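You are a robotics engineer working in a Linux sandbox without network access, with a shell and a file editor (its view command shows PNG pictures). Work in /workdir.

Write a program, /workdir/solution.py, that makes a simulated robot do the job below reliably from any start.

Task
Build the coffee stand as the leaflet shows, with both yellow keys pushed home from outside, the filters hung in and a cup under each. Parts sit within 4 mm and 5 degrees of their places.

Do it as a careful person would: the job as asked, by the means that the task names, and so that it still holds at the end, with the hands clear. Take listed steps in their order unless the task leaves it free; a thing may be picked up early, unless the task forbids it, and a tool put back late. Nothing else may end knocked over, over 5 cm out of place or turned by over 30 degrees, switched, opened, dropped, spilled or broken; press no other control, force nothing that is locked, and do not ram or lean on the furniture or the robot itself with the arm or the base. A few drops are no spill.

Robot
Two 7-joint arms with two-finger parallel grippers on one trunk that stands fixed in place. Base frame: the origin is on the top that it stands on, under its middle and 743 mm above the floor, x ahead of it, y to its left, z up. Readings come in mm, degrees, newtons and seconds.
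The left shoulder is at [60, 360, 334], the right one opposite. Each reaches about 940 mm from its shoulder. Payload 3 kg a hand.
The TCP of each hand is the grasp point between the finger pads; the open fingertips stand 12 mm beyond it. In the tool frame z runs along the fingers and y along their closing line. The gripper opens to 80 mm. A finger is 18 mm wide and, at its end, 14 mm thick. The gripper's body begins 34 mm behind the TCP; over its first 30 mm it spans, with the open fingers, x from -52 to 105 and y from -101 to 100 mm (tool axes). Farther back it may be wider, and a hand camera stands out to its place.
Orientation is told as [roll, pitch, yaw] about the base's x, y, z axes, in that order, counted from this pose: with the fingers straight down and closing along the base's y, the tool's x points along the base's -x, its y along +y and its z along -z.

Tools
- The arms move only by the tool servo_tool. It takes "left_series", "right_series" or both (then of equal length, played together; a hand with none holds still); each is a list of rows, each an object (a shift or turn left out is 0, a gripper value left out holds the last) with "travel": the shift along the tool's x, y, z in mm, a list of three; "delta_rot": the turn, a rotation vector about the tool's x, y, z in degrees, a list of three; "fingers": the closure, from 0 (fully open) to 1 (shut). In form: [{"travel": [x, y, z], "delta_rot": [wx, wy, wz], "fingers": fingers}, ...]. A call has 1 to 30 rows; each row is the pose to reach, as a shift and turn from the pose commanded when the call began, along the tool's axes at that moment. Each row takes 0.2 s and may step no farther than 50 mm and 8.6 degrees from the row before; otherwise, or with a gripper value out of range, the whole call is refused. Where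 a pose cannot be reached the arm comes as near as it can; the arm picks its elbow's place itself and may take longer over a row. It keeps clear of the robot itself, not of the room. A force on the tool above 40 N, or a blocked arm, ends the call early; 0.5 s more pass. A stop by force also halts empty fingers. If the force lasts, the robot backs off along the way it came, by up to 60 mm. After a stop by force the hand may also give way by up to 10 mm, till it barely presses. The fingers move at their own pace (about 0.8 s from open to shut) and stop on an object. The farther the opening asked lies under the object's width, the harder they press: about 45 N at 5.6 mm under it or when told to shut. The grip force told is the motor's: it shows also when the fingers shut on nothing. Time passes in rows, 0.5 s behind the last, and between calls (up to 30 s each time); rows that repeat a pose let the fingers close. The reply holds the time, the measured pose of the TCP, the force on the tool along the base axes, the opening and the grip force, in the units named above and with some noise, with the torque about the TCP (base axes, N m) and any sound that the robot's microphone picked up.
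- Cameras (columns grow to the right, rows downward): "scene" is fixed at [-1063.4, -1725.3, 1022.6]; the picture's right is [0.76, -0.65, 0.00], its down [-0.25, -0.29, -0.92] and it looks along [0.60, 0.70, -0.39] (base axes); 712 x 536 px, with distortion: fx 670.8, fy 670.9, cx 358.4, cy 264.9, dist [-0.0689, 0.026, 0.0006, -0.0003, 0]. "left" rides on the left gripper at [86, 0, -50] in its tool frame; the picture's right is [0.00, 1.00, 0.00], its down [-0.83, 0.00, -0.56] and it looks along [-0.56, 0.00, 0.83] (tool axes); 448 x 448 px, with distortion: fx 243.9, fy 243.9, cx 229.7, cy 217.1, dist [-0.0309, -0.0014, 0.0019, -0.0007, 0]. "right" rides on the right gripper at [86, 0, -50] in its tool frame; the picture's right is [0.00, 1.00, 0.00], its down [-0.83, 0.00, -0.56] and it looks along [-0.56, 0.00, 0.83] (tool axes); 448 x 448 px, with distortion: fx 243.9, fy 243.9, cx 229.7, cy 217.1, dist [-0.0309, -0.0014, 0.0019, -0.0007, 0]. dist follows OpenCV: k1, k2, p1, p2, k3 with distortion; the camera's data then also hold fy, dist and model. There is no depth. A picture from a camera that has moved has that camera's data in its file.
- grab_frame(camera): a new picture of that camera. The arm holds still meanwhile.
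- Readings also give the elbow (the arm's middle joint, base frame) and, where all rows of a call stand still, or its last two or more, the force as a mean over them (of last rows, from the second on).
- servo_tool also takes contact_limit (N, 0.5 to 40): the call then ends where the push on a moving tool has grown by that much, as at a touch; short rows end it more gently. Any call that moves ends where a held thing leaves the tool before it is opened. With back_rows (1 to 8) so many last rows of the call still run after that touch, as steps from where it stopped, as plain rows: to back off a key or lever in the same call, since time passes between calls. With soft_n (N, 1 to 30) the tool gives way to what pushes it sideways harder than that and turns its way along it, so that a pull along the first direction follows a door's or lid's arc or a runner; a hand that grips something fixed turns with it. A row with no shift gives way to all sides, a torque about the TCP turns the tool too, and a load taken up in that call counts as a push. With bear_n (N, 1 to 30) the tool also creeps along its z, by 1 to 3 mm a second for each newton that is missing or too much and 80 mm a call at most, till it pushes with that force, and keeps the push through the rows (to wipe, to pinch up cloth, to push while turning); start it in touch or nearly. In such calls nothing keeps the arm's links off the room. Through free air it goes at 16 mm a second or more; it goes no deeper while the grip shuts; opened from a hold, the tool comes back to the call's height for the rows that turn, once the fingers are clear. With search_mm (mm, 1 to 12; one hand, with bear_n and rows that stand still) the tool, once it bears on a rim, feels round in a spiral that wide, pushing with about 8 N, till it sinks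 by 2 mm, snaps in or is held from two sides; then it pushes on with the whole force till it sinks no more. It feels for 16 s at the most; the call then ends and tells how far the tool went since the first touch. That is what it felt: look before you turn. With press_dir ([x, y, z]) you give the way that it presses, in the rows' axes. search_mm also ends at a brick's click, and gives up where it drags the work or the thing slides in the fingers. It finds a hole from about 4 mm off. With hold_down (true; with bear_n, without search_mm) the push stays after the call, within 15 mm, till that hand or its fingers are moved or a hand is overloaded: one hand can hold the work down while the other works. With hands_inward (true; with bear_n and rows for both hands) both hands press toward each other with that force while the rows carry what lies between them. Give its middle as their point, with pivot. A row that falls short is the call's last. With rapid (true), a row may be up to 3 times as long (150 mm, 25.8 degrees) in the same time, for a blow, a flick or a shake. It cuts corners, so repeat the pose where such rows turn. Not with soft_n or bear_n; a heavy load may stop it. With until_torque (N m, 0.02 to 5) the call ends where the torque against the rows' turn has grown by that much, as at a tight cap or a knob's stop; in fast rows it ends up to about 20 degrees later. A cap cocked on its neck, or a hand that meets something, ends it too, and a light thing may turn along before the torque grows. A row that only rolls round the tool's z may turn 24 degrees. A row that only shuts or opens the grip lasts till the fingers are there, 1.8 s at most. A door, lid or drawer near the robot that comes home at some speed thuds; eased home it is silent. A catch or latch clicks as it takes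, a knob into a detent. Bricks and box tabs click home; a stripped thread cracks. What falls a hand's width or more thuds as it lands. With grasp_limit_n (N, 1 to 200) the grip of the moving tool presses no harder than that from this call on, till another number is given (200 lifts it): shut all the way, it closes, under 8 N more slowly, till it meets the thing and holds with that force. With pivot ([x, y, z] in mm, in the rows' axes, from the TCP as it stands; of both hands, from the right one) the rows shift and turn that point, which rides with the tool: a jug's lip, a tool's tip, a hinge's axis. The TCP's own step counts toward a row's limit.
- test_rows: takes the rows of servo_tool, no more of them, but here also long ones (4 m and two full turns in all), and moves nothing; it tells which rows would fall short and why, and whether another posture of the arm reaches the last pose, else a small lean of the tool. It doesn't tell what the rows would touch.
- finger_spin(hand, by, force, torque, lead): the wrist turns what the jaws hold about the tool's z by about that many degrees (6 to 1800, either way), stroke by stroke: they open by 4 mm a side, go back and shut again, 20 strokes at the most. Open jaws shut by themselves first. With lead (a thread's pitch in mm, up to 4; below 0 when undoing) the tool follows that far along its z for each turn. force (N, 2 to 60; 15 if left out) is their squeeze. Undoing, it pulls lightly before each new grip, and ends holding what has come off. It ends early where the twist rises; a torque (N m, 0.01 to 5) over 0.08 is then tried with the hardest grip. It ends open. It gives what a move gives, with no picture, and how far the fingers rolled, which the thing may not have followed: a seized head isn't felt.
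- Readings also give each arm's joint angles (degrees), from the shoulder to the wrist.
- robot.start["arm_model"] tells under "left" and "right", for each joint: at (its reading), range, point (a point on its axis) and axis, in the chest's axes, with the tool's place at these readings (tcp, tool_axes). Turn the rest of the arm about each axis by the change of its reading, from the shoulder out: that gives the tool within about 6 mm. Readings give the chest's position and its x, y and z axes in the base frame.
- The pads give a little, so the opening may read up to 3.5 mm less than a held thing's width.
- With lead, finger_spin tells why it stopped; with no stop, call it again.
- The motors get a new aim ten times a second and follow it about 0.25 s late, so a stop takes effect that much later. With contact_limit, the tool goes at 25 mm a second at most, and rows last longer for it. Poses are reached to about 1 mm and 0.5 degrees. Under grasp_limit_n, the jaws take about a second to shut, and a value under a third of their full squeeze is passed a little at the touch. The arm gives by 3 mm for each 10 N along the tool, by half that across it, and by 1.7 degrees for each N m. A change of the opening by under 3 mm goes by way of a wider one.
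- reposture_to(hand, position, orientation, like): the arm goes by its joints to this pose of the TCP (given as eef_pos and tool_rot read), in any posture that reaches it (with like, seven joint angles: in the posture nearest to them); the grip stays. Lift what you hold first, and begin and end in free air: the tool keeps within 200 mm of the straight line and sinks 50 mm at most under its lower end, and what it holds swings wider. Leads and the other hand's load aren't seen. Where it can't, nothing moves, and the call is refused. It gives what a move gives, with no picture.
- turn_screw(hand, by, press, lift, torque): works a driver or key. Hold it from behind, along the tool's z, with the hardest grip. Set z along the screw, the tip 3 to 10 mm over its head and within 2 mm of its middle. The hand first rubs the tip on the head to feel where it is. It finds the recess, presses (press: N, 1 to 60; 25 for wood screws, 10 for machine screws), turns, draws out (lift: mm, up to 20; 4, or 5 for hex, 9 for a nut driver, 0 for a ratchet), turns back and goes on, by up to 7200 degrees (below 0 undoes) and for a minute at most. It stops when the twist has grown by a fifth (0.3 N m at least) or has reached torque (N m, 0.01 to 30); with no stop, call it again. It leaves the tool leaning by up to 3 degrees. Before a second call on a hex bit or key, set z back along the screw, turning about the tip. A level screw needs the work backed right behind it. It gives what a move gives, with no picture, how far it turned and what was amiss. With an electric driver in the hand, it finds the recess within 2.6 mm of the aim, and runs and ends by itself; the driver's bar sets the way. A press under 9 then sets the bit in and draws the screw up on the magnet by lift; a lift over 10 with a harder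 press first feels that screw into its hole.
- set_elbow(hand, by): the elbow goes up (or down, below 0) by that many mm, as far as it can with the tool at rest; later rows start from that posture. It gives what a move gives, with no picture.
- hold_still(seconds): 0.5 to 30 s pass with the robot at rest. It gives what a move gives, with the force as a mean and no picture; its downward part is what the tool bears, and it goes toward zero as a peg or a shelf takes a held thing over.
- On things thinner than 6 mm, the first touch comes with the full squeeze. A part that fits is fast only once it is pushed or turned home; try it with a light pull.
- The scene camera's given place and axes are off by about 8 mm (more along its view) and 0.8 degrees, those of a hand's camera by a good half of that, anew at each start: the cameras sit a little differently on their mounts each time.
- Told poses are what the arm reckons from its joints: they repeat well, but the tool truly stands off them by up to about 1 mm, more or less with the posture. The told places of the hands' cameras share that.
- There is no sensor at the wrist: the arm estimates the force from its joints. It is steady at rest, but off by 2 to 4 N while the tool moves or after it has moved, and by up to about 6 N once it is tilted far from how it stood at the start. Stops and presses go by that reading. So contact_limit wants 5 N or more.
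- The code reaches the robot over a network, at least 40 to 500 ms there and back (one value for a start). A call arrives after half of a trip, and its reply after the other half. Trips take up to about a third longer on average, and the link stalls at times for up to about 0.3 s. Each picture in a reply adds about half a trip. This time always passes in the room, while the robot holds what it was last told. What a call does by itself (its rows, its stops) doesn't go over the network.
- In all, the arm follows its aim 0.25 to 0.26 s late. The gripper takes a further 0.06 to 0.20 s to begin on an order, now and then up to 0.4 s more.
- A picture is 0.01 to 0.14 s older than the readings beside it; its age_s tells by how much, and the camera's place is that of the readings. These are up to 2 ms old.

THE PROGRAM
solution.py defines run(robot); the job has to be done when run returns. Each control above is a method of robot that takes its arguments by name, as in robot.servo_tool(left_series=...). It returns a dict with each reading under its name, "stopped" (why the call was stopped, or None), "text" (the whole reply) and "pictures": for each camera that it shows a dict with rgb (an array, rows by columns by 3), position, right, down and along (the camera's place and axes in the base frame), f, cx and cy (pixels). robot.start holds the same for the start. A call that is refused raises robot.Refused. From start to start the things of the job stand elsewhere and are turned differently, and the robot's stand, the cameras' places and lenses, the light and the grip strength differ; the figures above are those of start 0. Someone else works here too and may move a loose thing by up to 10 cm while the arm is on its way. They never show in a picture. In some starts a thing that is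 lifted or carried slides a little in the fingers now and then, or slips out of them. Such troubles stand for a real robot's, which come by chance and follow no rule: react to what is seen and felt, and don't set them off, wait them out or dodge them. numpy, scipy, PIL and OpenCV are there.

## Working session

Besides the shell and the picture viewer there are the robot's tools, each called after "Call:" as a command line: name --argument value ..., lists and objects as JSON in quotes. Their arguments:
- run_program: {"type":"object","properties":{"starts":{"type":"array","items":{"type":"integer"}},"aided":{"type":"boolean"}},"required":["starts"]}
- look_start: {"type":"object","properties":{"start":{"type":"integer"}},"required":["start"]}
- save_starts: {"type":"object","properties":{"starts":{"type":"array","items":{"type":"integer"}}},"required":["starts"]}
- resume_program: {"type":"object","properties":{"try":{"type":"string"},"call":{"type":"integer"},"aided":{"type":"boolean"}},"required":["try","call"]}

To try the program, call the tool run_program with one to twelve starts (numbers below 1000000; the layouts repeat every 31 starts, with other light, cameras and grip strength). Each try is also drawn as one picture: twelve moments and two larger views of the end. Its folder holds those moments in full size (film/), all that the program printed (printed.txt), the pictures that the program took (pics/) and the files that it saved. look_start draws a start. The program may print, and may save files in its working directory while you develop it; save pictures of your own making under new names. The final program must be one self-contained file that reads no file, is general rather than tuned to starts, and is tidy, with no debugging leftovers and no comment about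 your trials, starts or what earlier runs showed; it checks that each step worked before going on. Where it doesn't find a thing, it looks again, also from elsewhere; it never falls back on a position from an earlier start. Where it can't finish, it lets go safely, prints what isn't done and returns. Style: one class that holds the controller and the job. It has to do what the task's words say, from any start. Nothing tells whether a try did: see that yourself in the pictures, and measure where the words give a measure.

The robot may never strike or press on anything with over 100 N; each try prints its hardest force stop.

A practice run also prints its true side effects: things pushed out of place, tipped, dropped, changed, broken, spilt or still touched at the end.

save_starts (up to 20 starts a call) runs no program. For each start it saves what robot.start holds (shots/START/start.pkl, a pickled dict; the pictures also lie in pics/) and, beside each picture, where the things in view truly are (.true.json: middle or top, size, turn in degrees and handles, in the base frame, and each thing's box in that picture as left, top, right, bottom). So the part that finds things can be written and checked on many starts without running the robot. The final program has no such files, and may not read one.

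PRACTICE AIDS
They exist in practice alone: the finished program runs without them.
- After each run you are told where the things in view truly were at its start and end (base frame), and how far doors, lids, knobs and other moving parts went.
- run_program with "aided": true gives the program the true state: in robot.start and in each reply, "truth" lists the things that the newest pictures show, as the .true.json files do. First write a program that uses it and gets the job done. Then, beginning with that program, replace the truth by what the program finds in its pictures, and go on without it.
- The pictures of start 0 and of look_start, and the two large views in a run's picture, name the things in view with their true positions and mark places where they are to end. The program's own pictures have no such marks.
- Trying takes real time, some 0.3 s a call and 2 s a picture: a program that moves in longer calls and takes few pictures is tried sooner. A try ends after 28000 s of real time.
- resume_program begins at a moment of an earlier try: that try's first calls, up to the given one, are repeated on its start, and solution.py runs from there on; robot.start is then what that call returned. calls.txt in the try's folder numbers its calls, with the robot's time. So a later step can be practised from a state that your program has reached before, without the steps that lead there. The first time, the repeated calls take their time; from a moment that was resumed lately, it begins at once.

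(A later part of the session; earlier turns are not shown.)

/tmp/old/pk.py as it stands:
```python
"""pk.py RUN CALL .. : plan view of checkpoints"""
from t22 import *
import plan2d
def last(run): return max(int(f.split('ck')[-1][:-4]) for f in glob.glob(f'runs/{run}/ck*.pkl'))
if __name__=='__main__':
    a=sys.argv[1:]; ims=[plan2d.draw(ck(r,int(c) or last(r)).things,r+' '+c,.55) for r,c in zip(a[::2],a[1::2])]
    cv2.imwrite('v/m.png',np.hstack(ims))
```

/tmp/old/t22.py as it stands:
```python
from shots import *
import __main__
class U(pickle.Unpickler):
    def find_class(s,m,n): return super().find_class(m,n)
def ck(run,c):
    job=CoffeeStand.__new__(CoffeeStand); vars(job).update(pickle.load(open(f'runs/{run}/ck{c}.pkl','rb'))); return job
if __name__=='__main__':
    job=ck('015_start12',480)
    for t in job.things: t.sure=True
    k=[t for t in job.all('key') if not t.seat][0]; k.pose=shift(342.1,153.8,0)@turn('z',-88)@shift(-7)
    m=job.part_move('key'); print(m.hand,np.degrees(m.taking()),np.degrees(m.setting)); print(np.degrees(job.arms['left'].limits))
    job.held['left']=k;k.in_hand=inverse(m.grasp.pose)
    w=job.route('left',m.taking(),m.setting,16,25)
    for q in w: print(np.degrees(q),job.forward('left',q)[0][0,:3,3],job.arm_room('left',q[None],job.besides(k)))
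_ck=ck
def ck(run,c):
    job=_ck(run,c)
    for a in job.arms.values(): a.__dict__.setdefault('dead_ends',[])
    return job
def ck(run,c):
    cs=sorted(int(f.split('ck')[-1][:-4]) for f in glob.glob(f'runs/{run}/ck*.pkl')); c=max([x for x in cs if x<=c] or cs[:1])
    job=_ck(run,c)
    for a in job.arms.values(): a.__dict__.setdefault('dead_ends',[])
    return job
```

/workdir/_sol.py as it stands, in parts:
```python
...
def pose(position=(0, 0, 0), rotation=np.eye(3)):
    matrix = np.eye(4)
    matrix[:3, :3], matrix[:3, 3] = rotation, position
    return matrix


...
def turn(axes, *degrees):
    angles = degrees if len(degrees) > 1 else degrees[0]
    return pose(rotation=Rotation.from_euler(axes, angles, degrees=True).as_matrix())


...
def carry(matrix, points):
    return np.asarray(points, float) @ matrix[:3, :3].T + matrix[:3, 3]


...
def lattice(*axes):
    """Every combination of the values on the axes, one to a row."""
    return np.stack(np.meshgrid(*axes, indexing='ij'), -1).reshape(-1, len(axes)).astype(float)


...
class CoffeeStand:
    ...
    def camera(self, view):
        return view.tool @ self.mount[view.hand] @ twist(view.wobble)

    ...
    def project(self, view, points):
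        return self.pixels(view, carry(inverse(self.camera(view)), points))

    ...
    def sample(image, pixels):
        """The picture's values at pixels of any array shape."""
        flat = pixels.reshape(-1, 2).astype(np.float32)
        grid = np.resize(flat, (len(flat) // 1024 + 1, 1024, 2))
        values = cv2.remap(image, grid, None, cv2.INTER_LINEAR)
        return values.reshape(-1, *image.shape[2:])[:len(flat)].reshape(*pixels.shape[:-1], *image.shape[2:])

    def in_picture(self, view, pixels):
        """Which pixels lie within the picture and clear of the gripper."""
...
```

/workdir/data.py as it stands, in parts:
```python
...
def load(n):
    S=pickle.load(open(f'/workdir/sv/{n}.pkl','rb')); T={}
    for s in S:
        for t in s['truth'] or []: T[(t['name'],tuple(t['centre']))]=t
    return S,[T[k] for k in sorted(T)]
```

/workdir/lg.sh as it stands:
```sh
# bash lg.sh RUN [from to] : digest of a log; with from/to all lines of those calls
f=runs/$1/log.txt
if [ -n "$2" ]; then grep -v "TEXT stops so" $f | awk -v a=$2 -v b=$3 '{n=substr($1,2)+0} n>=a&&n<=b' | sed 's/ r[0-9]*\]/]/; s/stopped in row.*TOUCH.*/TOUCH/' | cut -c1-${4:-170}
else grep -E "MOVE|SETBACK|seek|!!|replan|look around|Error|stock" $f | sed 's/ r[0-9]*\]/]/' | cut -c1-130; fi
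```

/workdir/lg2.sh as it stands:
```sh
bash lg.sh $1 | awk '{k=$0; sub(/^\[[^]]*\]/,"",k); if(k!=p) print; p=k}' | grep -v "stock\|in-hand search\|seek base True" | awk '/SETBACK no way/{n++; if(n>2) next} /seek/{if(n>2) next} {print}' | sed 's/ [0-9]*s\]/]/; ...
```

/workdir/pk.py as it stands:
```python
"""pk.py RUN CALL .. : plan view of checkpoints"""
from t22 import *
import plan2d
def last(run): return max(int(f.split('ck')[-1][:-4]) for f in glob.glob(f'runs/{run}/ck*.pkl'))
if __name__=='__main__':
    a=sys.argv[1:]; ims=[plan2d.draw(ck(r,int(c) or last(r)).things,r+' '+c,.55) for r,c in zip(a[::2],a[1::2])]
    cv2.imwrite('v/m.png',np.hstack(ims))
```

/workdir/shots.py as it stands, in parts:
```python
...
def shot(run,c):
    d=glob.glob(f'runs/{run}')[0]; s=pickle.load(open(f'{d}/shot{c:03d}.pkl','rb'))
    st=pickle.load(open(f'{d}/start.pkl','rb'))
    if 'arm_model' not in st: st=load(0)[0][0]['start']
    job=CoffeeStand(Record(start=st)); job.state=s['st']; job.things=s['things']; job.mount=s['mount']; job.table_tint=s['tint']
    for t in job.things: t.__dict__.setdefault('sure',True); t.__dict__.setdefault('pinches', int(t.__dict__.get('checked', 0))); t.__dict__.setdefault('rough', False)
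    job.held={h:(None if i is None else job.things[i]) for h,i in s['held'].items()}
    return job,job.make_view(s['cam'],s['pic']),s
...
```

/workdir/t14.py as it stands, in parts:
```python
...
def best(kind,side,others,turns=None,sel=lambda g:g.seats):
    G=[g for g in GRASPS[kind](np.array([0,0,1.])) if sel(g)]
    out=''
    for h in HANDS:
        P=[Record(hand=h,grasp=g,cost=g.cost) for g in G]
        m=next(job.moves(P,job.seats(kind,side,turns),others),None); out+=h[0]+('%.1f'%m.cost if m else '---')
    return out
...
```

Call:
run_program --starts '[62,63,64,65,66,67,68,69,70,72,73,80]' --aided true

```text
start 62: the program ran to its end; ended at 1729 s after 900 calls; force stops 1, the hardest at 40 N; side effects: none; picture: runs/022_start62/film.png
truly, at the start (base frame, mm): coffee stand base middle [163.0, -92.0, 15.0], turned 89.0 degrees; filter board middle [333.0, 151.0, 7.0], turned -1.0 degrees; painted upright middle [209.0, 260.0, 7.0], turned 7.0 degrees; tenon key middle [440.0, 263.0, 11.0], turned -163.0 degrees; enamel cup middle [347.0, -49.0, 29.0], turned 168.0 degrees; cloth filter middle [188.0, -346.0, 70.0], turned -156.0 degrees; painted upright middle [253.0, -325.0, 7.0], turned -7.0 degrees; tenon key middle [478.0, -212.0, 11.0], turned -173.0 degrees; enamel cup middle [349.0, -215.0, 29.0], turned 21.0 degrees; cloth filter middle [400.0, -533.0, 17.0], turned 35.0 degrees; leaflet middle [633.0, -120.0, 133.0], turned -88.0 degrees; filter drying rack middle [264.0, -437.0, 50.0], turned -82.0 degrees
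truly, at the end (base frame, mm): coffee stand base middle [320.0, 4.0, 15.0], turned 90.0 degrees; filter board middle [320.0, 4.0, 207.0], turned 90.0 degrees; painted upright middle [320.0, 129.0, 124.0], turned 90.0 degrees; tenon key middle [319.0, -121.0, 225.0], turned -90.0 degrees; enamel cup middle [310.0, 57.0, 56.0], turned -180.0 degrees; cloth filter middle [289.0, 57.0, 179.0], turned 180.0 degrees; painted upright middle [320.0, -121.0, 124.0], turned -90.0 degrees; tenon key middle [320.0, 129.0, 225.0], turned 90.0 degrees; enamel cup middle [310.0, -47.0, 56.0], turned -178.0 degrees; cloth filter middle [289.0, -47.0, 179.0], turned 180.0 degrees
The coffee stand is built.

start 63: the program ran to its end; ended at 1169 s after 666 calls; force stops 0; side effects: none; picture: runs/022_start63/film.png
truly, at the start (base frame, mm): coffee stand base middle [219.0, -206.0, 15.0], turned -85.0 degrees; filter board middle [343.0, 45.0, 7.0], turned 1.0 degrees; painted upright middle [344.0, 199.0, 7.0], turned -2.0 degrees; tenon key middle [494.0, -105.0, 11.0], turned -172.0 degrees; enamel cup middle [404.0, -76.0, 29.0], turned -68.0 degrees; cloth filter middle [46.0, -688.0, 17.0], turned 147.0 degrees; painted upright middle [384.0, -429.0, 7.0], turned 10.0 degrees; tenon key middle [364.0, -208.0, 11.0], turned 0.0 degrees; enamel cup middle [395.0, -267.0, 29.0], turned 170.0 degrees; cloth filter middle [291.0, -680.0, 17.0], turned -6.0 degrees; leaflet middle [639.0, -200.0, 133.0], turned -90.0 degrees; filter drying rack middle [189.0, -563.0, 50.0], turned -92.0 degrees
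truly, at the end (base frame, mm): coffee stand base middle [341.0, -54.0, 15.0], turned -90.0 degrees; filter board middle [342.0, -54.0, 207.0], turned 90.0 degrees; painted upright middle [342.0, 70.0, 124.0], turned -90.0 degrees; tenon key middle [341.0, -180.0, 225.0], turned -90.0 degrees; enamel cup middle [330.0, -3.0, 56.0], turned -180.0 degrees; cloth filter middle [309.0, -105.0, 179.0], turned -179.0 degrees; painted upright middle [341.0, -179.0, 124.0], turned -90.0 degrees; tenon key middle [342.0, 70.0, 225.0], turned 90.0 degrees; enamel cup middle [330.0, -106.0, 56.0], turned 179.0 degrees; cloth filter middle [310.0, -3.0, 179.0], turned 180.0 degrees
The coffee stand is built.

start 64: the program ran to its end; ended at 1302 s after 701 calls; force stops 0; side effects: none; picture: runs/022_start64/film.png
truly, at the start (base frame, mm): coffee stand base middle [237.0, -203.0, 15.0], turned -84.0 degrees; filter board middle [270.0, 63.0, 7.0], turned -1.0 degrees; painted upright middle [225.0, 209.0, 7.0], turned 17.0 degrees; tenon key middle [426.0, -87.0, 11.0], turned -80.0 degrees; enamel cup middle [417.0, -174.0, 29.0], turned -6.0 degrees; cloth filter middle [130.0, -556.0, 17.0], turned -109.0 degrees; painted upright middle [324.0, -457.0, 7.0], turned -3.0 degrees; tenon key middle [490.0, -78.0, 11.0], turned -76.0 degrees; enamel cup middle [458.0, -331.0, 29.0], turned 101.0 degrees; cloth filter middle [483.0, -593.0, 17.0], turned 78.0 degrees; filter drying rack middle [313.0, -567.0, 50.0], turned -93.0 degrees; leaflet middle [633.0, -254.0, 133.0], turned -89.0 degrees
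truly, at the end (base frame, mm): coffee stand base middle [342.0, -51.0, 15.0], turned -90.0 degrees; filter board middle [342.0, -51.0, 207.0], turned -90.0 degrees; painted upright middle [342.0, 74.0, 124.0], turned 90.0 degrees; tenon key middle [342.0, -176.0, 225.0], turned -90.0 degrees; enamel cup middle [330.0, -102.0, 56.0], turned -180.0 degrees; cloth filter middle [311.0, -1.0, 179.0], turned 180.0 degrees; painted upright middle [342.0, -176.0, 124.0], turned -90.0 degrees; tenon key middle [342.0, 74.0, 225.0], turned 90.0 degrees; enamel cup middle [331.0, 1.0, 56.0], turned 179.0 degrees; cloth filter middle [312.0, -103.0, 179.0], turned -180.0 degrees
The coffee stand is built.

start 65: the program ran to its end; ended at 1583 s after 910 calls; force stops 0; side effects: none; picture: runs/022_start65/film.png
truly, at the start (base frame, mm): coffee stand base middle [197.0, -140.0, 15.0], turned -92.0 degrees; filter board middle [293.0, 104.0, 7.0], turned 0.0 degrees; painted upright middle [299.0, 255.0, 7.0], turned -25.0 degrees; tenon key middle [443.0, -30.0, 11.0], turned 130.0 degrees; enamel cup middle [412.0, -156.0, 29.0], turned 86.0 degrees; cloth filter middle [151.0, -634.0, 17.0], turned 168.0 degrees; painted upright middle [274.0, -365.0, 7.0], turned 0.0 degrees; tenon key middle [436.0, -337.0, 11.0], turned 102.0 degrees; enamel cup middle [342.0, -267.0, 29.0], turned -118.0 degrees; cloth filter middle [327.0, -573.0, 19.0], turned -119.0 degrees; leaflet middle [588.0, -221.0, 133.0], turned -90.0 degrees
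truly, at the end (base frame, mm): coffee stand base middle [318.0, 8.0, 15.0], turned -91.0 degrees; filter board middle [318.0, 8.0, 207.0], turned 89.0 degrees; painted upright middle [319.0, 133.0, 124.0], turned 89.0 degrees; tenon key middle [316.0, -118.0, 225.0], turned -91.0 degrees; enamel cup middle [305.0, -44.0, 56.0], turned 179.0 degrees; cloth filter middle [287.0, 60.0, 179.0], turned 179.0 degrees; painted upright middle [316.0, -117.0, 124.0], turned -91.0 degrees; tenon key middle [319.0, 133.0, 225.0], turned 89.0 degrees; enamel cup middle [308.0, 59.0, 56.0], turned -179.0 degrees; cloth filter middle [282.0, -44.0, 179.0], turned 180.0 degrees
The coffee stand is built.

start 66: the program ran to its end; ended at 2022 s after 927 calls; force stops 0; side effects: none; picture: runs/022_start66/film.png
truly, at the start (base frame, mm): coffee stand base middle [216.0, -190.0, 15.0], turned -89.0 degrees; filter board middle [315.0, 48.0, 7.0], turned 3.0 degrees; painted upright middle [269.0, 180.0, 7.0], turned 1.0 degrees; tenon key middle [329.0, -55.0, 11.0], turned -99.0 degrees; enamel cup middle [352.0, -143.0, 29.0], turned -13.0 degrees; cloth filter middle [379.0, -461.0, 19.0], turned 12.0 degrees; painted upright middle [240.0, -404.0, 7.0], turned -8.0 degrees; tenon key middle [443.0, -135.0, 11.0], turned -7.0 degrees; enamel cup middle [417.0, -257.0, 29.0], turned 66.0 degrees; cloth filter middle [454.0, -636.0, 17.0], turned 31.0 degrees; leaflet middle [589.0, -200.0, 133.0], turned -90.0 degrees
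truly, at the end (base frame, mm): coffee stand base middle [315.0, -15.0, 15.0], turned -89.0 degrees; filter board middle [315.0, -15.0, 207.0], turned 91.0 degrees; painted upright middle [314.0, 110.0, 124.0], turned 91.0 degrees; tenon key middle [314.0, 110.0, 225.0], turned 91.0 degrees; enamel cup middle [305.0, -67.0, 56.0], turned -180.0 degrees; cloth filter middle [285.0, 37.0, 179.0], turned -179.0 degrees; painted upright middle [317.0, -140.0, 124.0], turned 91.0 degrees; tenon key middle [317.0, -140.0, 225.0], turned -89.0 degrees; enamel cup middle [303.0, 37.0, 56.0], turned -179.0 degrees; cloth filter middle [286.0, -67.0, 179.0], turned -178.0 degrees
The coffee stand is built.

start 67: the program ran to its end; ended at 1860 s after 1077 calls; force stops 1, the hardest at 40 N; side effects: none; picture: runs/022_start67/film.png
truly, at the start (base frame, mm): coffee stand base middle [234.0, -93.0, 15.0], turned -102.0 degrees; filter board middle [340.0, 153.0, 7.0], turned -4.0 degrees; painted upright middle [400.0, 291.0, 7.0], turned -13.0 degrees; tenon key middle [473.0, 44.0, 11.0], turned 99.0 degrees; enamel cup middle [381.0, 0.0, 29.0], turned -89.0 degrees; cloth filter middle [251.0, -420.0, 17.0], turned 36.0 degrees; painted upright middle [343.0, -310.0, 7.0], turned -1.0 degrees; tenon key middle [397.0, -220.0, 11.0], turned -173.0 degrees; enamel cup middle [446.0, -150.0, 29.0], turned 3.0 degrees; cloth filter middle [523.0, -542.0, 17.0], turned -107.0 degrees; filter drying rack middle [369.0, -462.0, 50.0], turned -91.0 degrees; leaflet middle [631.0, -68.0, 133.0], turned -93.0 degrees
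truly, at the end (base frame, mm): coffee stand base middle [318.0, -11.0, 15.0], turned -90.0 degrees; filter board middle [317.0, -11.0, 207.0], turned -90.0 degrees; painted upright middle [317.0, 114.0, 124.0], turned 90.0 degrees; tenon key middle [318.0, -136.0, 225.0], turned -90.0 degrees; enamel cup middle [305.0, 40.0, 56.0], turned 179.0 degrees; cloth filter middle [288.0, -62.0, 179.0], turned -179.0 degrees; painted upright middle [318.0, -135.0, 124.0], turned -90.0 degrees; tenon key middle [317.0, 115.0, 225.0], turned 90.0 degrees; enamel cup middle [306.0, -62.0, 56.0], turned -180.0 degrees; cloth filter middle [286.0, 41.0, 179.0], turned 180.0 degrees
The coffee stand is built.

start 68: the program ran to its end; ended at 1085 s after 613 calls; force stops 1, the hardest at 40 N; side effects: none; picture: runs/022_start68/film.png
truly, at the start (base frame, mm): coffee stand base middle [224.0, -105.0, 15.0], turned -98.0 degrees; filter board middle [276.0, 155.0, 7.0], turned -178.0 degrees; painted upright middle [438.0, 257.0, 7.0], turned -2.0 degrees; tenon key middle [381.0, -7.0, 11.0], turned -27.0 degrees; enamel cup middle [470.0, -37.0, 29.0], turned -4.0 degrees; cloth filter middle [217.0, -414.0, 17.0], turned -116.0 degrees; painted upright middle [405.0, -330.0, 7.0], turned 1.0 degrees; tenon key middle [478.0, -138.0, 11.0], turned -81.0 degrees; enamel cup middle [395.0, -131.0, 29.0], turned 12.0 degrees; cloth filter middle [528.0, -543.0, 17.0], turned -74.0 degrees; leaflet middle [632.0, -64.0, 133.0], turned -92.0 degrees; filter drying rack middle [403.0, -440.0, 50.0], turned -89.0 degrees
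truly, at the end (base frame, mm): coffee stand base middle [344.0, -69.0, 15.0], turned -90.0 degrees; filter board middle [344.0, -69.0, 207.0], turned 90.0 degrees; painted upright middle [344.0, 56.0, 124.0], turned 90.0 degrees; tenon key middle [344.0, 56.0, 225.0], turned 90.0 degrees; enamel cup middle [334.0, -16.0, 56.0], turned 180.0 degrees; cloth filter middle [313.0, -17.0, 179.0], turned -179.0 degrees; painted upright middle [344.0, -194.0, 124.0], turned 90.0 degrees; tenon key middle [344.0, -194.0, 225.0], turned -90.0 degrees; enamel cup middle [333.0, -120.0, 56.0], turned 179.0 degrees; cloth filter middle [310.0, -121.0, 179.0], turned -178.0 degrees
The coffee stand is built.

start 69: the program ran to its end; ended at 1086 s after 617 calls; force stops 0; side effects: none; picture: runs/022_start69/film.png
truly, at the start (base frame, mm): coffee stand base middle [228.0, -206.0, 15.0], turned -83.0 degrees; filter board middle [321.0, 57.0, 7.0], turned -3.0 degrees; painted upright middle [232.0, 205.0, 7.0], turned -16.0 degrees; tenon key middle [491.0, -179.0, 11.0], turned 14.0 degrees; enamel cup middle [400.0, -146.0, 29.0], turned -86.0 degrees; cloth filter middle [377.0, -398.0, 28.0], turned -51.0 degrees; painted upright middle [324.0, -415.0, 7.0], turned -56.0 degrees; tenon key middle [481.0, -393.0, 11.0], turned -127.0 degrees; enamel cup middle [395.0, -245.0, 29.0], turned 165.0 degrees; cloth filter middle [278.0, -660.0, 17.0], turned 165.0 degrees; filter drying rack middle [231.0, -551.0, 50.0], turned -100.0 degrees; leaflet middle [645.0, -226.0, 133.0], turned -90.0 degrees
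truly, at the end (base frame, mm): coffee stand base middle [338.0, -41.0, 15.0], turned -90.0 degrees; filter board middle [339.0, -41.0, 207.0], turned -90.0 degrees; painted upright middle [339.0, 83.0, 124.0], turned 90.0 degrees; tenon key middle [339.0, 84.0, 225.0], turned 90.0 degrees; enamel cup middle [328.0, -93.0, 56.0], turned 180.0 degrees; cloth filter middle [307.0, -94.0, 179.0], turned -180.0 degrees; painted upright middle [338.0, -166.0, 124.0], turned -90.0 degrees; tenon key middle [338.0, -166.0, 225.0], turned -90.0 degrees; enamel cup middle [328.0, 10.0, 56.0], turned -179.0 degrees; cloth filter middle [304.0, 13.0, 179.0], turned 179.0 degrees
The coffee stand is built.

start 70: the program ran to its end; ended at 1286 s after 700 calls; force stops 1, the hardest at 40 N; side effects: none; picture: runs/022_start70/film.png
truly, at the start (base frame, mm): coffee stand base middle [203.0, -111.0, 15.0], turned -178.0 degrees; filter board middle [354.0, 213.0, 7.0], turned 3.0 degrees; painted upright middle [267.0, 357.0, 7.0], turned -11.0 degrees; tenon key middle [402.0, 2.0, 11.0], turned 173.0 degrees; enamel cup middle [417.0, 98.0, 29.0], turned -87.0 degrees; cloth filter middle [120.0, -515.0, 17.0], turned 134.0 degrees; painted upright middle [317.0, -263.0, 7.0], turned -27.0 degrees; tenon key middle [460.0, -456.0, 11.0], turned 91.0 degrees; enamel cup middle [455.0, -136.0, 29.0], turned 177.0 degrees; cloth filter middle [447.0, -223.0, 27.0], turned -51.0 degrees; leaflet middle [631.0, -118.0, 133.0], turned -92.0 degrees; filter drying rack middle [276.0, -415.0, 50.0], turned -90.0 degrees
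truly, at the end (base frame, mm): coffee stand base middle [275.0, 130.0, 15.0], turned -154.0 degrees; filter board middle [275.0, 130.0, 207.0], turned 26.0 degrees; painted upright middle [387.0, 185.0, 124.0], turned -153.0 degrees; tenon key middle [387.0, 185.0, 225.0], turned 27.0 degrees; enamel cup middle [223.0, 115.0, 56.0], turned 116.0 degrees; cloth filter middle [308.0, 181.0, 179.0], turned 116.0 degrees; painted upright middle [163.0, 75.0, 124.0], turned -154.0 degrees; tenon key middle [163.0, 74.0, 225.0], turned -154.0 degrees; enamel cup middle [317.0, 162.0, 56.0], turned 116.0 degrees; cloth filter middle [215.0, 136.0, 179.0], turned 116.0 degrees
The coffee stand is built.

start 72: the program ran to its end; ended at 1663 s after 1042 calls; force stops 0; side effects: none; picture: runs/022_start72/film.png
truly, at the start (base frame, mm): coffee stand base middle [221.0, -83.0, 15.0], turned -93.0 degrees; filter board middle [323.0, 157.0, 7.0], turned 4.0 degrees; painted upright middle [204.0, 266.0, 7.0], turned 4.0 degrees; tenon key middle [470.0, 13.0, 11.0], turned -60.0 degrees; enamel cup middle [389.0, 17.0, 29.0], turned 103.0 degrees; cloth filter middle [238.0, -333.0, 25.0], turned 27.0 degrees; painted upright middle [324.0, -315.0, 7.0], turned -44.0 degrees; tenon key middle [166.0, -521.0, 11.0], turned -69.0 degrees; enamel cup middle [396.0, -159.0, 29.0], turned -168.0 degrees; cloth filter middle [385.0, -510.0, 55.0], turned 136.0 degrees; filter drying rack middle [320.0, -425.0, 50.0], turned -90.0 degrees; leaflet middle [613.0, -131.0, 133.0], turned -90.0 degrees
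truly, at the end (base frame, mm): coffee stand base middle [316.0, 13.0, 15.0], turned -94.0 degrees; filter board middle [316.0, 13.0, 207.0], turned -93.0 degrees; painted upright middle [309.0, -112.0, 124.0], turned -93.0 degrees; tenon key middle [324.0, 138.0, 225.0], turned 86.0 degrees; enamel cup middle [307.0, 65.0, 56.0], turned 178.0 degrees; cloth filter middle [282.0, -39.0, 179.0], turned 176.0 degrees; painted upright middle [324.0, 138.0, 124.0], turned 86.0 degrees; tenon key middle [308.0, -113.0, 225.0], turned -94.0 degrees; enamel cup middle [303.0, -38.0, 56.0], turned 174.0 degrees; cloth filter middle [285.0, 66.0, 179.0], turned 176.0 degrees
The coffee stand is built.

start 73: the program ran to its end; ended at 1735 s after 880 calls; force stops 0; side effects: none; picture: runs/022_start73/film.png
truly, at the start (base frame, mm): coffee stand base middle [266.0, -184.0, 15.0], turned -91.0 degrees; filter board middle [355.0, 48.0, 7.0], turned 0.0 degrees; painted upright middle [202.0, 182.0, 7.0], turned -17.0 degrees; tenon key middle [508.0, -159.0, 11.0], turned 84.0 degrees; enamel cup middle [397.0, -175.0, 29.0], turned 168.0 degrees; cloth filter middle [310.0, -622.0, 19.0], turned 53.0 degrees; painted upright middle [306.0, -410.0, 7.0], turned -2.0 degrees; tenon key middle [509.0, -267.0, 11.0], turned 75.0 degrees; enamel cup middle [438.0, -263.0, 29.0], turned -179.0 degrees; cloth filter middle [483.0, -645.0, 17.0], turned -73.0 degrees; leaflet middle [640.0, -189.0, 133.0], turned -90.0 degrees; filter drying rack middle [354.0, -536.0, 50.0], turned -94.0 degrees
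truly, at the end (base frame, mm): coffee stand base middle [351.0, -76.0, 15.0], turned -90.0 degrees; filter board middle [351.0, -76.0, 207.0], turned -90.0 degrees; painted upright middle [351.0, 49.0, 124.0], turned 90.0 degrees; tenon key middle [351.0, -201.0, 225.0], turned -90.0 degrees; enamel cup middle [340.0, -25.0, 56.0], turned -178.0 degrees; cloth filter middle [320.0, -127.0, 179.0], turned -180.0 degrees; painted upright middle [351.0, -201.0, 124.0], turned -90.0 degrees; tenon key middle [351.0, 49.0, 225.0], turned 90.0 degrees; enamel cup middle [339.0, -128.0, 56.0], turned -179.0 degrees; cloth filter middle [320.0, -22.0, 179.0], turned -179.0 degrees
The coffee stand is built.

start 80: the program ran to its end; ended at 1502 s after 774 calls; force stops 1, the hardest at 40 N; side effects: none; picture: runs/022_start80/film.png
truly, at the start (base frame, mm): coffee stand base middle [170.0, -42.0, 15.0], turned -101.0 degrees; filter board middle [345.0, 200.0, 7.0], turned 3.0 degrees; painted upright middle [241.0, 355.0, 7.0], turned -8.0 degrees; tenon key middle [472.0, -119.0, 11.0], turned 158.0 degrees; enamel cup middle [411.0, 23.0, 29.0], turned -62.0 degrees; cloth filter middle [280.0, -307.0, 64.0], turned -90.0 degrees; painted upright middle [329.0, -263.0, 7.0], turned 34.0 degrees; tenon key middle [277.0, -497.0, 11.0], turned 140.0 degrees; enamel cup middle [337.0, -176.0, 29.0], turned 179.0 degrees; cloth filter middle [483.0, -339.0, 20.0], turned 61.0 degrees; leaflet middle [639.0, -50.0, 133.0], turned -90.0 degrees; filter drying rack middle [320.0, -373.0, 50.0], turned -93.0 degrees
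truly, at the end (base frame, mm): coffee stand base middle [302.0, 54.0, 15.0], turned -101.0 degrees; filter board middle [302.0, 54.0, 207.0], turned 79.0 degrees; painted upright middle [325.0, 176.0, 124.0], turned 79.0 degrees; tenon key middle [326.0, 177.0, 225.0], turned 79.0 degrees; enamel cup middle [300.0, 107.0, 56.0], turned 171.0 degrees; cloth filter middle [281.0, 111.0, 179.0], turned 169.0 degrees; painted upright middle [279.0, -69.0, 124.0], turned -101.0 degrees; tenon key middle [279.0, -69.0, 225.0], turned -101.0 degrees; enamel cup middle [281.0, 6.0, 56.0], turned 168.0 degrees; cloth filter middle [262.0, 8.0, 179.0], turned 169.0 degrees
The coffee stand is built.
```

View /workdir/runs/022_start70/film.png

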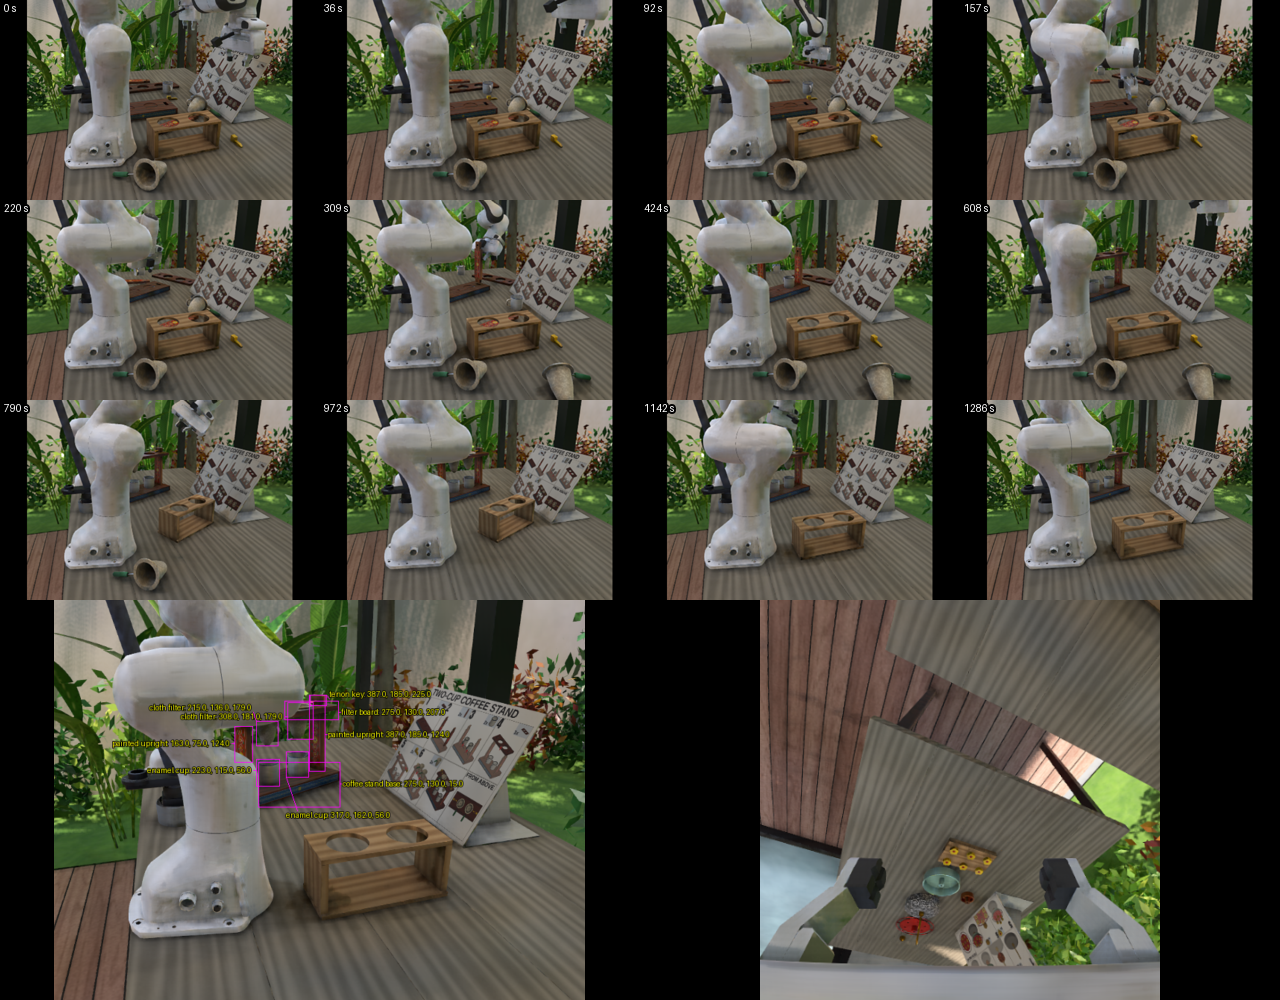

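```bash
cd /workdir; grep -h "coffee stand base" -r shots/*/pics/*scene*.true.json 2>/dev/null | head -3; ls shots | tr '\n' ' '; python3 - <<'EOF'
import json,glob
for d in sorted(glob.glob('/workdir/shots/*'),key=lambda s:int(s.split('/')[-1])):
    f=sorted(glob.glob(d+'/**/*scene*.true.json',recursive=True))
    if not f: continue
    j=json.load(open(f[0])); j=j if isinstance(j,list) else j.get('things',j)
    b=[t for t in j if 'base' in t['name']]
    print(d.split('/')[-1],[(t['centre'][:2],t['yaw']) for t in b],end='; ')
EOF
bash lg2.sh 022_start70 | head -30
```

```text
{"time_s": 0.0, "things": [{"name": "coffee stand base", "centre": [163.0, -92.0, 15.0], "size": [310.0, 130.0, 30.0], "yaw": 89.0, "tilt": 0, "foot_top_z": [0.0, 30.0], "box": [274, 283, 324, 325]}, {"name": "filter board", "centre": [333.0, 151.0, 7.0], "size": [310.0, 100.0, 14.0], "yaw": -1.0, "tilt": 0, "foot_top_z": [0.0, 14.0], "box": [272, 262, 334, 289]}, {"name": "painted upright", "centre": [209.0, 260.0, 7.0], "size": [14.0, 50.0, 228.0], "yaw": 7.0, "tilt": 90, "foot_top_z": [0.0, 14.0], "box": [242, 262, 293, 286]}, {"name": "tenon key", "centre": [440.0, 263.0, 11.0], "size": [54.0, 16.0, 22.0], "yaw": -163.0, "tilt": 0, "foot_top_z": [0.0, 22.0], "box": [311, 255, 320, 262]}, {"name": "cloth filter", "centre": [188.0, -346.0, 70.0], "size": [146.0, 82.0, 100.0], "yaw": -156.0, "tilt": 84, "foot_top_z": [-17.0, 157.0], "box": [362, 299, 378, 332]}, {"name": "painted upright", "centre": [253.0, -325.0, 7.0], "size": [14.0, 50.0, 228.0], "yaw": -7.0, "tilt": 90, "foot_top_z": [0.0, 14.0], "box": [363, 313, 407, 341]}, {"name": "tenon key", "centre": [478.0, -212.0, 11.0], "size": [54.0, 16.0, 22.0], "yaw": -173.0, "tilt": 0, "foot_top_z": [0.0, 22.0], "box": [400, 291, 412, 298]},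 {"name": "enamel cup", "centre": [349.0, -215.0, 29.0], "size": [79.0, 56.0, 58.0], "yaw": 21.0, "tilt": 0, "foot_top_z": [0.0, 58.0], "box": [371, 289, 388, 311]}, {"name": "cloth filter", "centre": [400.0, -533.0, 17.0], "size": [146.0, 82.0, 100.0], "yaw": 35.0, "tilt": 72, "foot_top_z": [-60.0, 93.0], "box": [444, 317, 478, 342]}, {"name": "leaflet", "centre": [633.0, -120.0, 133.0], "size": [420.0, 193.0, 265.0], "yaw": -88.0, "tilt": 0, "foot_top_z": [0.0, 265.0], "box": [373, 195, 478, 302]}]}
{"time_s": 0.0, "things": [{"name": "coffee stand base", "centre": [219.0, -206.0, 15.0], "size": [310.0, 130.0, 30.0], "yaw": -85.0, "tilt": 0, "foot_top_z": [0.0, 30.0], "box": [282, 251, 370, 324]}, {"name": "filter board", "centre": [343.0, 45.0, 7.0], "size": [310.0, 100.0, 14.0], "yaw": 1.0, "tilt": 0, "foot_top_z": [0.0, 14.0], "box": [281, 228, 387, 256]}, {"name": "painted upright", "centre": [344.0, 199.0, 7.0], "size": [14.0, 50.0, 228.0], "yaw": -2.0, "tilt": 90, "foot_top_z": [0.0, 14.0], "box": [281, 218, 345, 235]}, {"name": "tenon key", "centre": [494.0, -105.0, 11.0], "size": [54.0, 16.0, 22.0], "yaw": -172.0, "tilt": 0, "foot_top_z": [0.0, 22.0], "box": [392, 250, 413, 259]}, {"name": "enamel cup", "centre": [404.0, -76.0, 29.0], "size": [79.0, 56.0, 58.0], "yaw": -68.0, "tilt": 0, "foot_top_z": [0.0, 58.0], "box": [349, 231, 376, 262]}, {"name": "cloth filter", "centre": [46.0, -688.0, 17.0], "size": [146.0, 82.0, 100.0], "yaw": 147.0, "tilt": 72, "foot_top_z": [-60.0, 93.0], "box": [245, 397, 344, 455]}, {"name": "painted upright", "centre": [384.0, -429.0, 7.0], "size": [14.0, 50.0, 228.0], "yaw": 10.0, "tilt": 90, "foot_top_z": [0.0, 14.0], "box": [379, 298, 475, 338]}, {"name": "tenon key", "centre": [364.0, -208.0, 11.0], "size": [54.0, 16.0, 22.0],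 "yaw": 0.0, "tilt": 0, "foot_top_z": [0.0, 22.0], "box": [359, 269, 383, 283]}, {"name": "enamel cup", "centre": [395.0, -267.0, 29.0], "size": [79.0, 56.0, 58.0], "yaw": 170.0, "tilt": 0, "foot_top_z": [0.0, 58.0], "box": [378, 259, 414, 292]}, {"name": "cloth filter", "centre": [291.0, -680.0, 17.0], "size": [146.0, 82.0, 100.0], "yaw": -6.0, "tilt": 72, "foot_top_z": [-60.0, 93.0], "box": [412, 361, 505, 414]}, {"name": "leaflet", "centre": [639.0, -200.0, 133.0], "size": [420.0, 193.0, 265.0], "yaw": -90.0, "tilt": 0, "foot_top_z": [0.0, 265.0], "box": [400, 156, 564, 303]}, {"name": "filter drying rack", "centre": [189.0, -563.0, 50.0], "size": [100.0, 220.0, 100.0], "yaw": -92.0, "tilt": 0, "foot_top_z": [0.0, 100.0], "box": [288, 299, 434, 399]}]}
{"time_s": 0.0, "things": [{"name": "coffee stand base", "centre": [221.0, -83.0, 15.0], "size": [310.0, 130.0, 30.0], "yaw": -93.0, "tilt": 0, "foot_top_z": [0.0, 30.0], "box": [301, 222, 456, 317]}, {"name": "filter board", "centre": [323.0, 157.0, 7.0], "size": [310.0, 100.0, 14.0], "yaw": 4.0, "tilt": 0, "foot_top_z": [0.0, 14.0], "box": [217, 192, 306, 336]}, {"name": "painted upright", "centre": [204.0, 266.0, 7.0], "size": [14.0, 50.0, 228.0], "yaw": 4.0, "tilt": 90, "foot_top_z": [0.0, 14.0], "box": [202, 278, 253, 382]}, {"name": "tenon key", "centre": [470.0, 13.0, 11.0], "size": [54.0, 16.0, 22.0], "yaw": -60.0, "tilt": 0, "foot_top_z": [0.0, 22.0], "box": [294, 171, 313, 193]}, {"name": "enamel cup", "centre": [389.0, 17.0, 29.0], "size": [79.0, 56.0, 58.0], "yaw": 103.0, "tilt": 0, "foot_top_z": [0.0, 58.0], "box": [295, 192, 328, 224]}, {"name": "cloth filter", "centre": [238.0, -333.0, 25.0], "size": [146.0, 82.0, 100.0], "yaw": 27.0, "tilt": 37, "foot_top_z": [-64.0, 115.0], "box": [455, 197, 513, 251]},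 {"name": "painted upright", "centre": [324.0, -315.0, 7.0], "size": [14.0, 50.0, 228.0], "yaw": -44.0, "tilt": 90, "foot_top_z": [0.0, 14.0], "box": [435, 151, 484, 245]}, {"name": "tenon key", "centre": [166.0, -521.0, 11.0], "size": [54.0, 16.0, 22.0], "yaw": -69.0, "tilt": 0, "foot_top_z": [0.0, 22.0], "box": [568, 221, 581, 228]}, {"name": "enamel cup", "centre": [396.0, -159.0, 29.0], "size": [79.0, 56.0, 58.0], "yaw": -168.0, "tilt": 0, "foot_top_z": [0.0, 58.0], "box": [369, 165, 395, 200]}, {"name": "cloth filter", "centre": [385.0, -510.0, 55.0], "size": [146.0, 82.0, 100.0], "yaw": 136.0, "tilt": 9, "foot_top_z": [-6.0, 116.0], "box": [523, 111, 561, 154]}, {"name": "filter drying rack", "centre": [320.0, -425.0, 50.0], "size": [100.0, 220.0, 100.0], "yaw": -90.0, "tilt": 0, "foot_top_z": [0.0, 100.0], "box": [465, 117, 556, 233]}, {"name": "leaflet", "centre": [613.0, -131.0, 133.0], "size": [420.0, 193.0, 265.0], "yaw": -90.0, "tilt": 0, "foot_top_z": [0.0, 265.0], "box": [253, -9, 440, 174]}]}
0 1 10 11 12 13 14 15 16 17 18 19 2 20 21 22 23 24 25 26 27 28 29 3 30 31 32 33 4 5 6 7 8 9 0 [([163.0, -92.0], 89.0)]; 1 [([219.0, -206.0], -85.0)]; 2 [([237.0, -203.0], -84.0)]; 3 [([197.0, -140.0], -92.0)]; 4 [([216.0, -190.0], -89.0)]; 5 [([234.0, -93.0], -102.0)]; 6 [([224.0, -104.0], -98.0)]; 7 [([228.0, -206.0], -83.0)]; 8 [([203.0, -111.0], -178.0)]; 9 [([250.0, -107.0], -97.0)]; 10 [([221.0, -83.0], -93.0)]; 11 [([266.0, -184.0], -91.0)]; 12 [([264.0, -95.0], -86.0)]; 13 [([189.0, -95.0], 103.0)]; 14 [([300.0, -260.0], -72.0)]; 15 [([236.0, -175.0], -90.0)]; 16 [([269.0, -76.0], -91.0)]; 17 [([238.0, -44.0], -95.0)]; 18 [([170.0, -42.0], -101.0)]; 19 [([249.0, -88.0], -79.0)]; 20 [([266.0, -183.0], -90.0)]; 21 [([274.0, -193.0], -96.0)]; 22 [([225.0, -187.0],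 -85.0)]; 23 [([228.0, -45.0], -64.0)]; 24 [([262.0, -108.0], -88.0)]; 25 [([283.0, -47.0], -93.0)]; 26 [([225.0, -162.0], 87.0)]; 27 [([227.0, -109.0], -77.0)]; 28 [([258.0, -46.0], -90.0)]; 29 [([288.0, -183.0], -92.0)]; 30 [([223.0, -202.0], -95.0)]; 31 [([163.0, -92.0], 89.0)]; 32 [([219.0, -206.0], -85.0)]; 33 [([237.0, -203.0], -84.0)]; [35] MOVE board left to rest [549.4 343.2 0. ] cost 5.4 w 38
[54] MOVE cup left to rest [374.3 542. 0. ] cost 13.9 w 55.5
[71] MOVE key right to rest [ 552.4 -651.2 0. ] cost 4.8 w 16
[94] MOVE base left to rest [275.2 129.7 -0. ] cost 0.5 w 43
[120] MOVE filter right to rest [ 325.1 -625.5 37.5] cost 4.5 w 5
[145] MOVE upright left to 1 True [386.9 184.3 10. ] cost 1.8 w 50
[169] MOVE upright right to -1 True [162.8 73.6 10. ] cost 1.4 w 50
[195] MOVE cup right to 1 True [321.5 152. 27. ] cost 0.5 w 55.5
[220] MOVE cup left to -1 True [228.3 105.9 27. ] cost 1.1 w 55.5
[227] replan
[234] seek cup True [345.7 589.3 28.9] [-0. -0. 1.] 0.74 False
[234] MOVE cup left to -1 True [228.3 105.9 27. ] cost 1.1 w 55.5
[258] MOVE board left to -1 True [274.9 129. 200. ] cost 0.8 w 38
[281] MOVE key right to 1 True [393.2 187.4 214. ] cost 0.3 w 16
[309] MOVE rack left to rest [ 344.6 -296.6 0. ] cost 6.9 w 38
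[334] MOVE key right to -1 True [156.6 70.5 214. ] cost 0.9 w 16
[361] MOVE key right pinch cost 0.2 w 34
[380] MOVE filter right to -1 True [228.3 105.9 214. ] cost 1.1 w 13.5
[409] MOVE filter right to rest [ 495.6 -641.4 37.5] cost 12.7 w 5
[432] MOVE filter right to 1 False [321.5 152. 214. ] cost 7.3 w 13.5
[459] MOVE filter left to 1 True [321.5 152. 214. ] cost 1.5 w 13.5
[525] seek filter True [302.9 178.6 178.1] [-0. -0. 1.] 0.73 True
[525] MOVE rack right to None True [ 293.1 -414.6 -0. ] cost 5.5 w 38
[548] MOVE key right pinch cost 4.4 w 34
[561] MOVE key right pinch cost 4.3 w 34
[597] seek filter True [213.7 135.4 178.6] [-0. -0. 1.] 0.69 True
[607] seek filter True [301.9 179. 178.6] [-0. 0. 1.] 0.73 False
[607] MOVE filter right to 1 True [321.5 152. 214. ] cost 0.7 w 13.5
[660] seek filter True [217.1 136. 178.3] [-0. -0. 1.] 0.73 False
[660] MOVE filter right to -1 True [228.3 105.9 214. ] cost 0.9 w 13.5
```

```bash
cd /workdir && cat > t57.py <<'EOF'
from pk import *
ims=[]
for run in ('022_start62','022_start63','022_start70','022_start65'):
    shots=sorted(int(f.split('shot')[-1][:-4]) for f in glob.glob(f'runs/{run}/shot*.pkl'))
    job0,_,s0=shot(run,shots[13]); best=[]
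    for c in shots[:18]:
        job,v,s=shot(run,c); job.mount=job0.mount
        b=[t for t in s['truth'] if 'base' in t['name']]
        if not b: continue
        P=pose((*b[0]['centre'][:2],30))@turn('z',b[0]['yaw'])
        g=lattice(np.arange(-175,175,.6),np.arange(-85,85,.6),[0]); px=job.project(v,carry(P,g)); ok=job.in_picture(v,px)
        best.append((ok.mean()/np.linalg.norm(job.camera(v)[:3,3]-P[:3,3]),job.sample(v.rgb,px).reshape(584,-1,3).transpose(1,0,2)))
    best.sort(key=lambda x:-x[0]); ims.append(np.hstack([b[1] for b in best[:2]]))
cv2.imwrite('v/m.png',np.clip(np.vstack(ims)[...,::-1]*1.6,0,255).astype(np.uint8))
EOF
python3 t57.py; for r in runs/022_*; do echo "== $r"; grep "SETBACK\|REFUSED\|!! no way\|!! stopped\|40 N\|above 40\|force on" $r/log.txt | sed 's/  */ /g' | cut -c1-150 | head -12; done
```

```text
== runs/022_start62
[176 399s r699] reposture_to right REFUSED it found no way there; nothing moved [-58. 26. 95. 146. -88. 4. -83.] [ -94. 25. 119. 165. -134. -16. -125.
[176 399s r699] !! stopped right [-58.2 26.4 94.8 145.7 -87.5 4.5 -83.4] [ -39.3 45.9 68.4 163.9 -129.2 10.2 -137.9]
[177 399s r700] reposture_to right REFUSED it found no way there; nothing moved [-58. 26. 95. 146. -88. 4. -83.] [ -44. 30. 73. 139. -134. -9. -129.] 
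[177 399s r700] !! stopped right [-58.2 26.4 94.8 145.7 -87.5 4.5 -83.4] [ -39.3 45.9 68.4 163.9 -129.2 10.2 -137.9]
[203 459s r778] SETBACK the upright slipped out of the fingers
[229 512s r836] SETBACK the hand met something on its way in
[603 1201s r1814] SETBACK holding the filter has slid in the fingers
[605 1209s r1830] repos l dq=16 [359.3 22.5 325. ] F [-0.6 0.3 -1.8] op 12.5 stopped (left hand): the force on the tool passed its limit at 40 N (the 
[606 1212s r1834] !! stopped left [ 26.6 -9.7 10.3 124.3 24.1 80.4 -99.6] [-14.3 -0.3 2.2 153. 82. 53.3 -85.1]
[667 1313s r1975] SETBACK holding the filter has slid in the fingers
== runs/022_start63
[125 239s r491] SETBACK the fingers did not find what they were to hold
[149 278s r544] SETBACK the base slipped out of the fingers
[379 655s r1045] SETBACK holding the key has slid in the fingers
[384 676s r1073] SETBACK a thing could not be set down where it should be
[457 788s r1239] SETBACK holding the key has slid in the fingers
[460 797s r1263] SETBACK holding the key has slid in the fingers
== runs/022_start64
[110 210s r428] SETBACK the base slipped out of the fingers
[449 825s r1272] SETBACK holding the filter has slid in the fingers
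[493 917s r1424] SETBACK holding the filter has slid in the fingers
== runs/022_start65
[91 168s r356] SETBACK the base slipped out of the fingers
[114 203s r410] SETBACK the base slipped out of the fingers
[143 257s r488] SETBACK the base slipped out of the fingers
[238 441s r748] SETBACK the hand met something on its way in
[265 489s r818] SETBACK holding the upright has slid in the fingers
[270 501s r832] SETBACK a thing could not be set down where it should be
[305 564s r914] reposture_to right REFUSED it found no way there; nothing moved [ 67. 22. 16. 126. -12. 45. -1.] [ 72. 30. 13. 113. -12. 72. -1.] [123
[305 564s r914] !! stopped right [ 67. 21.7 16.4 126. -12. 44.9 -0.6] [ 71.6 30.2 13.3 113.4 -11.6 71.6 -0.8]
[307 565s r916] reposture_to right REFUSED it found no way there; nothing moved [ 64. 12. 16. 130. -11. 71. -6.] [ 72. 30. 13. 113. -12. 72. -1.] [123
[307 565s r916] !! stopped right [ 63.9 12.5 16.3 130.4 -10.6 71.3 -5.6] [ 71.6 30.2 13.3 113.4 -11.6 71.6 -0.8]
[309 567s r917] reposture_to right REFUSED it found no way there; nothing moved [ 60. -0. 15. 135. -10. 78. -13.] [ 72. 30. 13. 113. -12. 72. -1.] [12
[309 567s r917] !! stopped right [ 60.5 -0.2 15. 135. -9.6 78. -12.6] [ 71.6 30.2 13.3 113.4 -11.6 71.6 -0.8]
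== runs/022_start66
[165 374s r668] SETBACK the base slipped out of the fingers
[196 440s r737] SETBACK the base slipped out of the fingers
[296 674s r1035] SETBACK the upright slipped out of the fingers
[715 1580s r2282] SETBACK holding the filter has slid in the fingers
[792 1734s r2523] SETBACK holding the filter has slid in the fingers
[797 1745s r2543] SETBACK holding the filter has slid in the fingers
[807 1765s r2573] SETBACK holding the filter does not go in
== runs/022_start67
[46 86s r214] SETBACK the board slipped out of the fingers
[124 221s r459] servo l contac=12 [318. -9.8 39.5] F [ -0.6 -1.5 -10.3] op 41.8 stopped in row 3 (left hand): the force on the tool passed its limit a
[279 467s r819] SETBACK the hand met something on its way in
[424 710s r1181] SETBACK the filter slipped out of the fingers
[478 805s r1338] SETBACK holding the filter has slid in the fingers
[537 905s r1507] SETBACK holding the filter has slid in the fingers
[601 1015s r1682] SETBACK holding the filter has slid in the fingers
[639 1085s r1809] SETBACK holding the filter has slid in the fingers
[643 1095s r1830] SETBACK holding the filter has slid in the fingers
[677 1162s r1940] SETBACK holding the filter has slid in the fingers
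[714 1232s r2049] SETBACK holding the filter has slid in the fingers
[781 1341s r2219] SETBACK holding the filter has slid in the fingers
== runs/022_start68
[151 284s r548] servo l contac=7 [ 224.2 -104.7 39.6] F [ 1.3 -2.3 0.8] op 60.1 stopped in row 9 (left hand): the force on the tool passed its limit a
== runs/022_start69
[63 124s r299] SETBACK the fingers did not find what they were to hold
[113 226s r464] SETBACK the base slipped out of the fingers
[135 260s r514] SETBACK the base slipped out of the fingers
== runs/022_start70
[110 216s r432] servo l [275.5 129.8 41. ] F [ 0.5 -0.4 1.3] op 59.7 stopped in row 1 (left hand): the force on the tool passed its limit at 40 N (the
== runs/022_start72
[80 143s r269] SETBACK the fingers did not find what they were to hold
[652 1074s r1743] SETBACK holding the filter has slid in the fingers
[719 1174s r1918] SETBACK holding the filter has slid in the fingers
[777 1261s r2058] SETBACK holding the filter has slid in the fingers
[844 1358s r2210] SETBACK holding the filter has slid in the fingers
== runs/022_start73
[239 490s r816] SETBACK the upright slipped out of the fingers
[258 524s r860] SETBACK the fingers did not find what they were to hold
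[365 738s r1147] SETBACK the cup slipped out of the fingers
[740 1460s r2194] SETBACK the filter slipped out of the fingers
== runs/022_start80
[61 129s r336] servo l [171.3 -40.9 39.7] F [-0.4 -3.6 -0.2] op 56.0 stopped in row 1 (left hand): the force on the tool passed its limit at 40 N (the
[190 412s r801] SETBACK holding the upright has slid in the fingers
[195 423s r816] SETBACK a thing could not be set down where it should be
[261 544s r989] SETBACK the upright slipped out of the fingers
[411 814s r1387] SETBACK holding the key has slid in the fingers
[413 815s r1391] SETBACK holding the key has slid in the fingers
[579 1141s r1856] SETBACK the filter slipped out of the fingers
```

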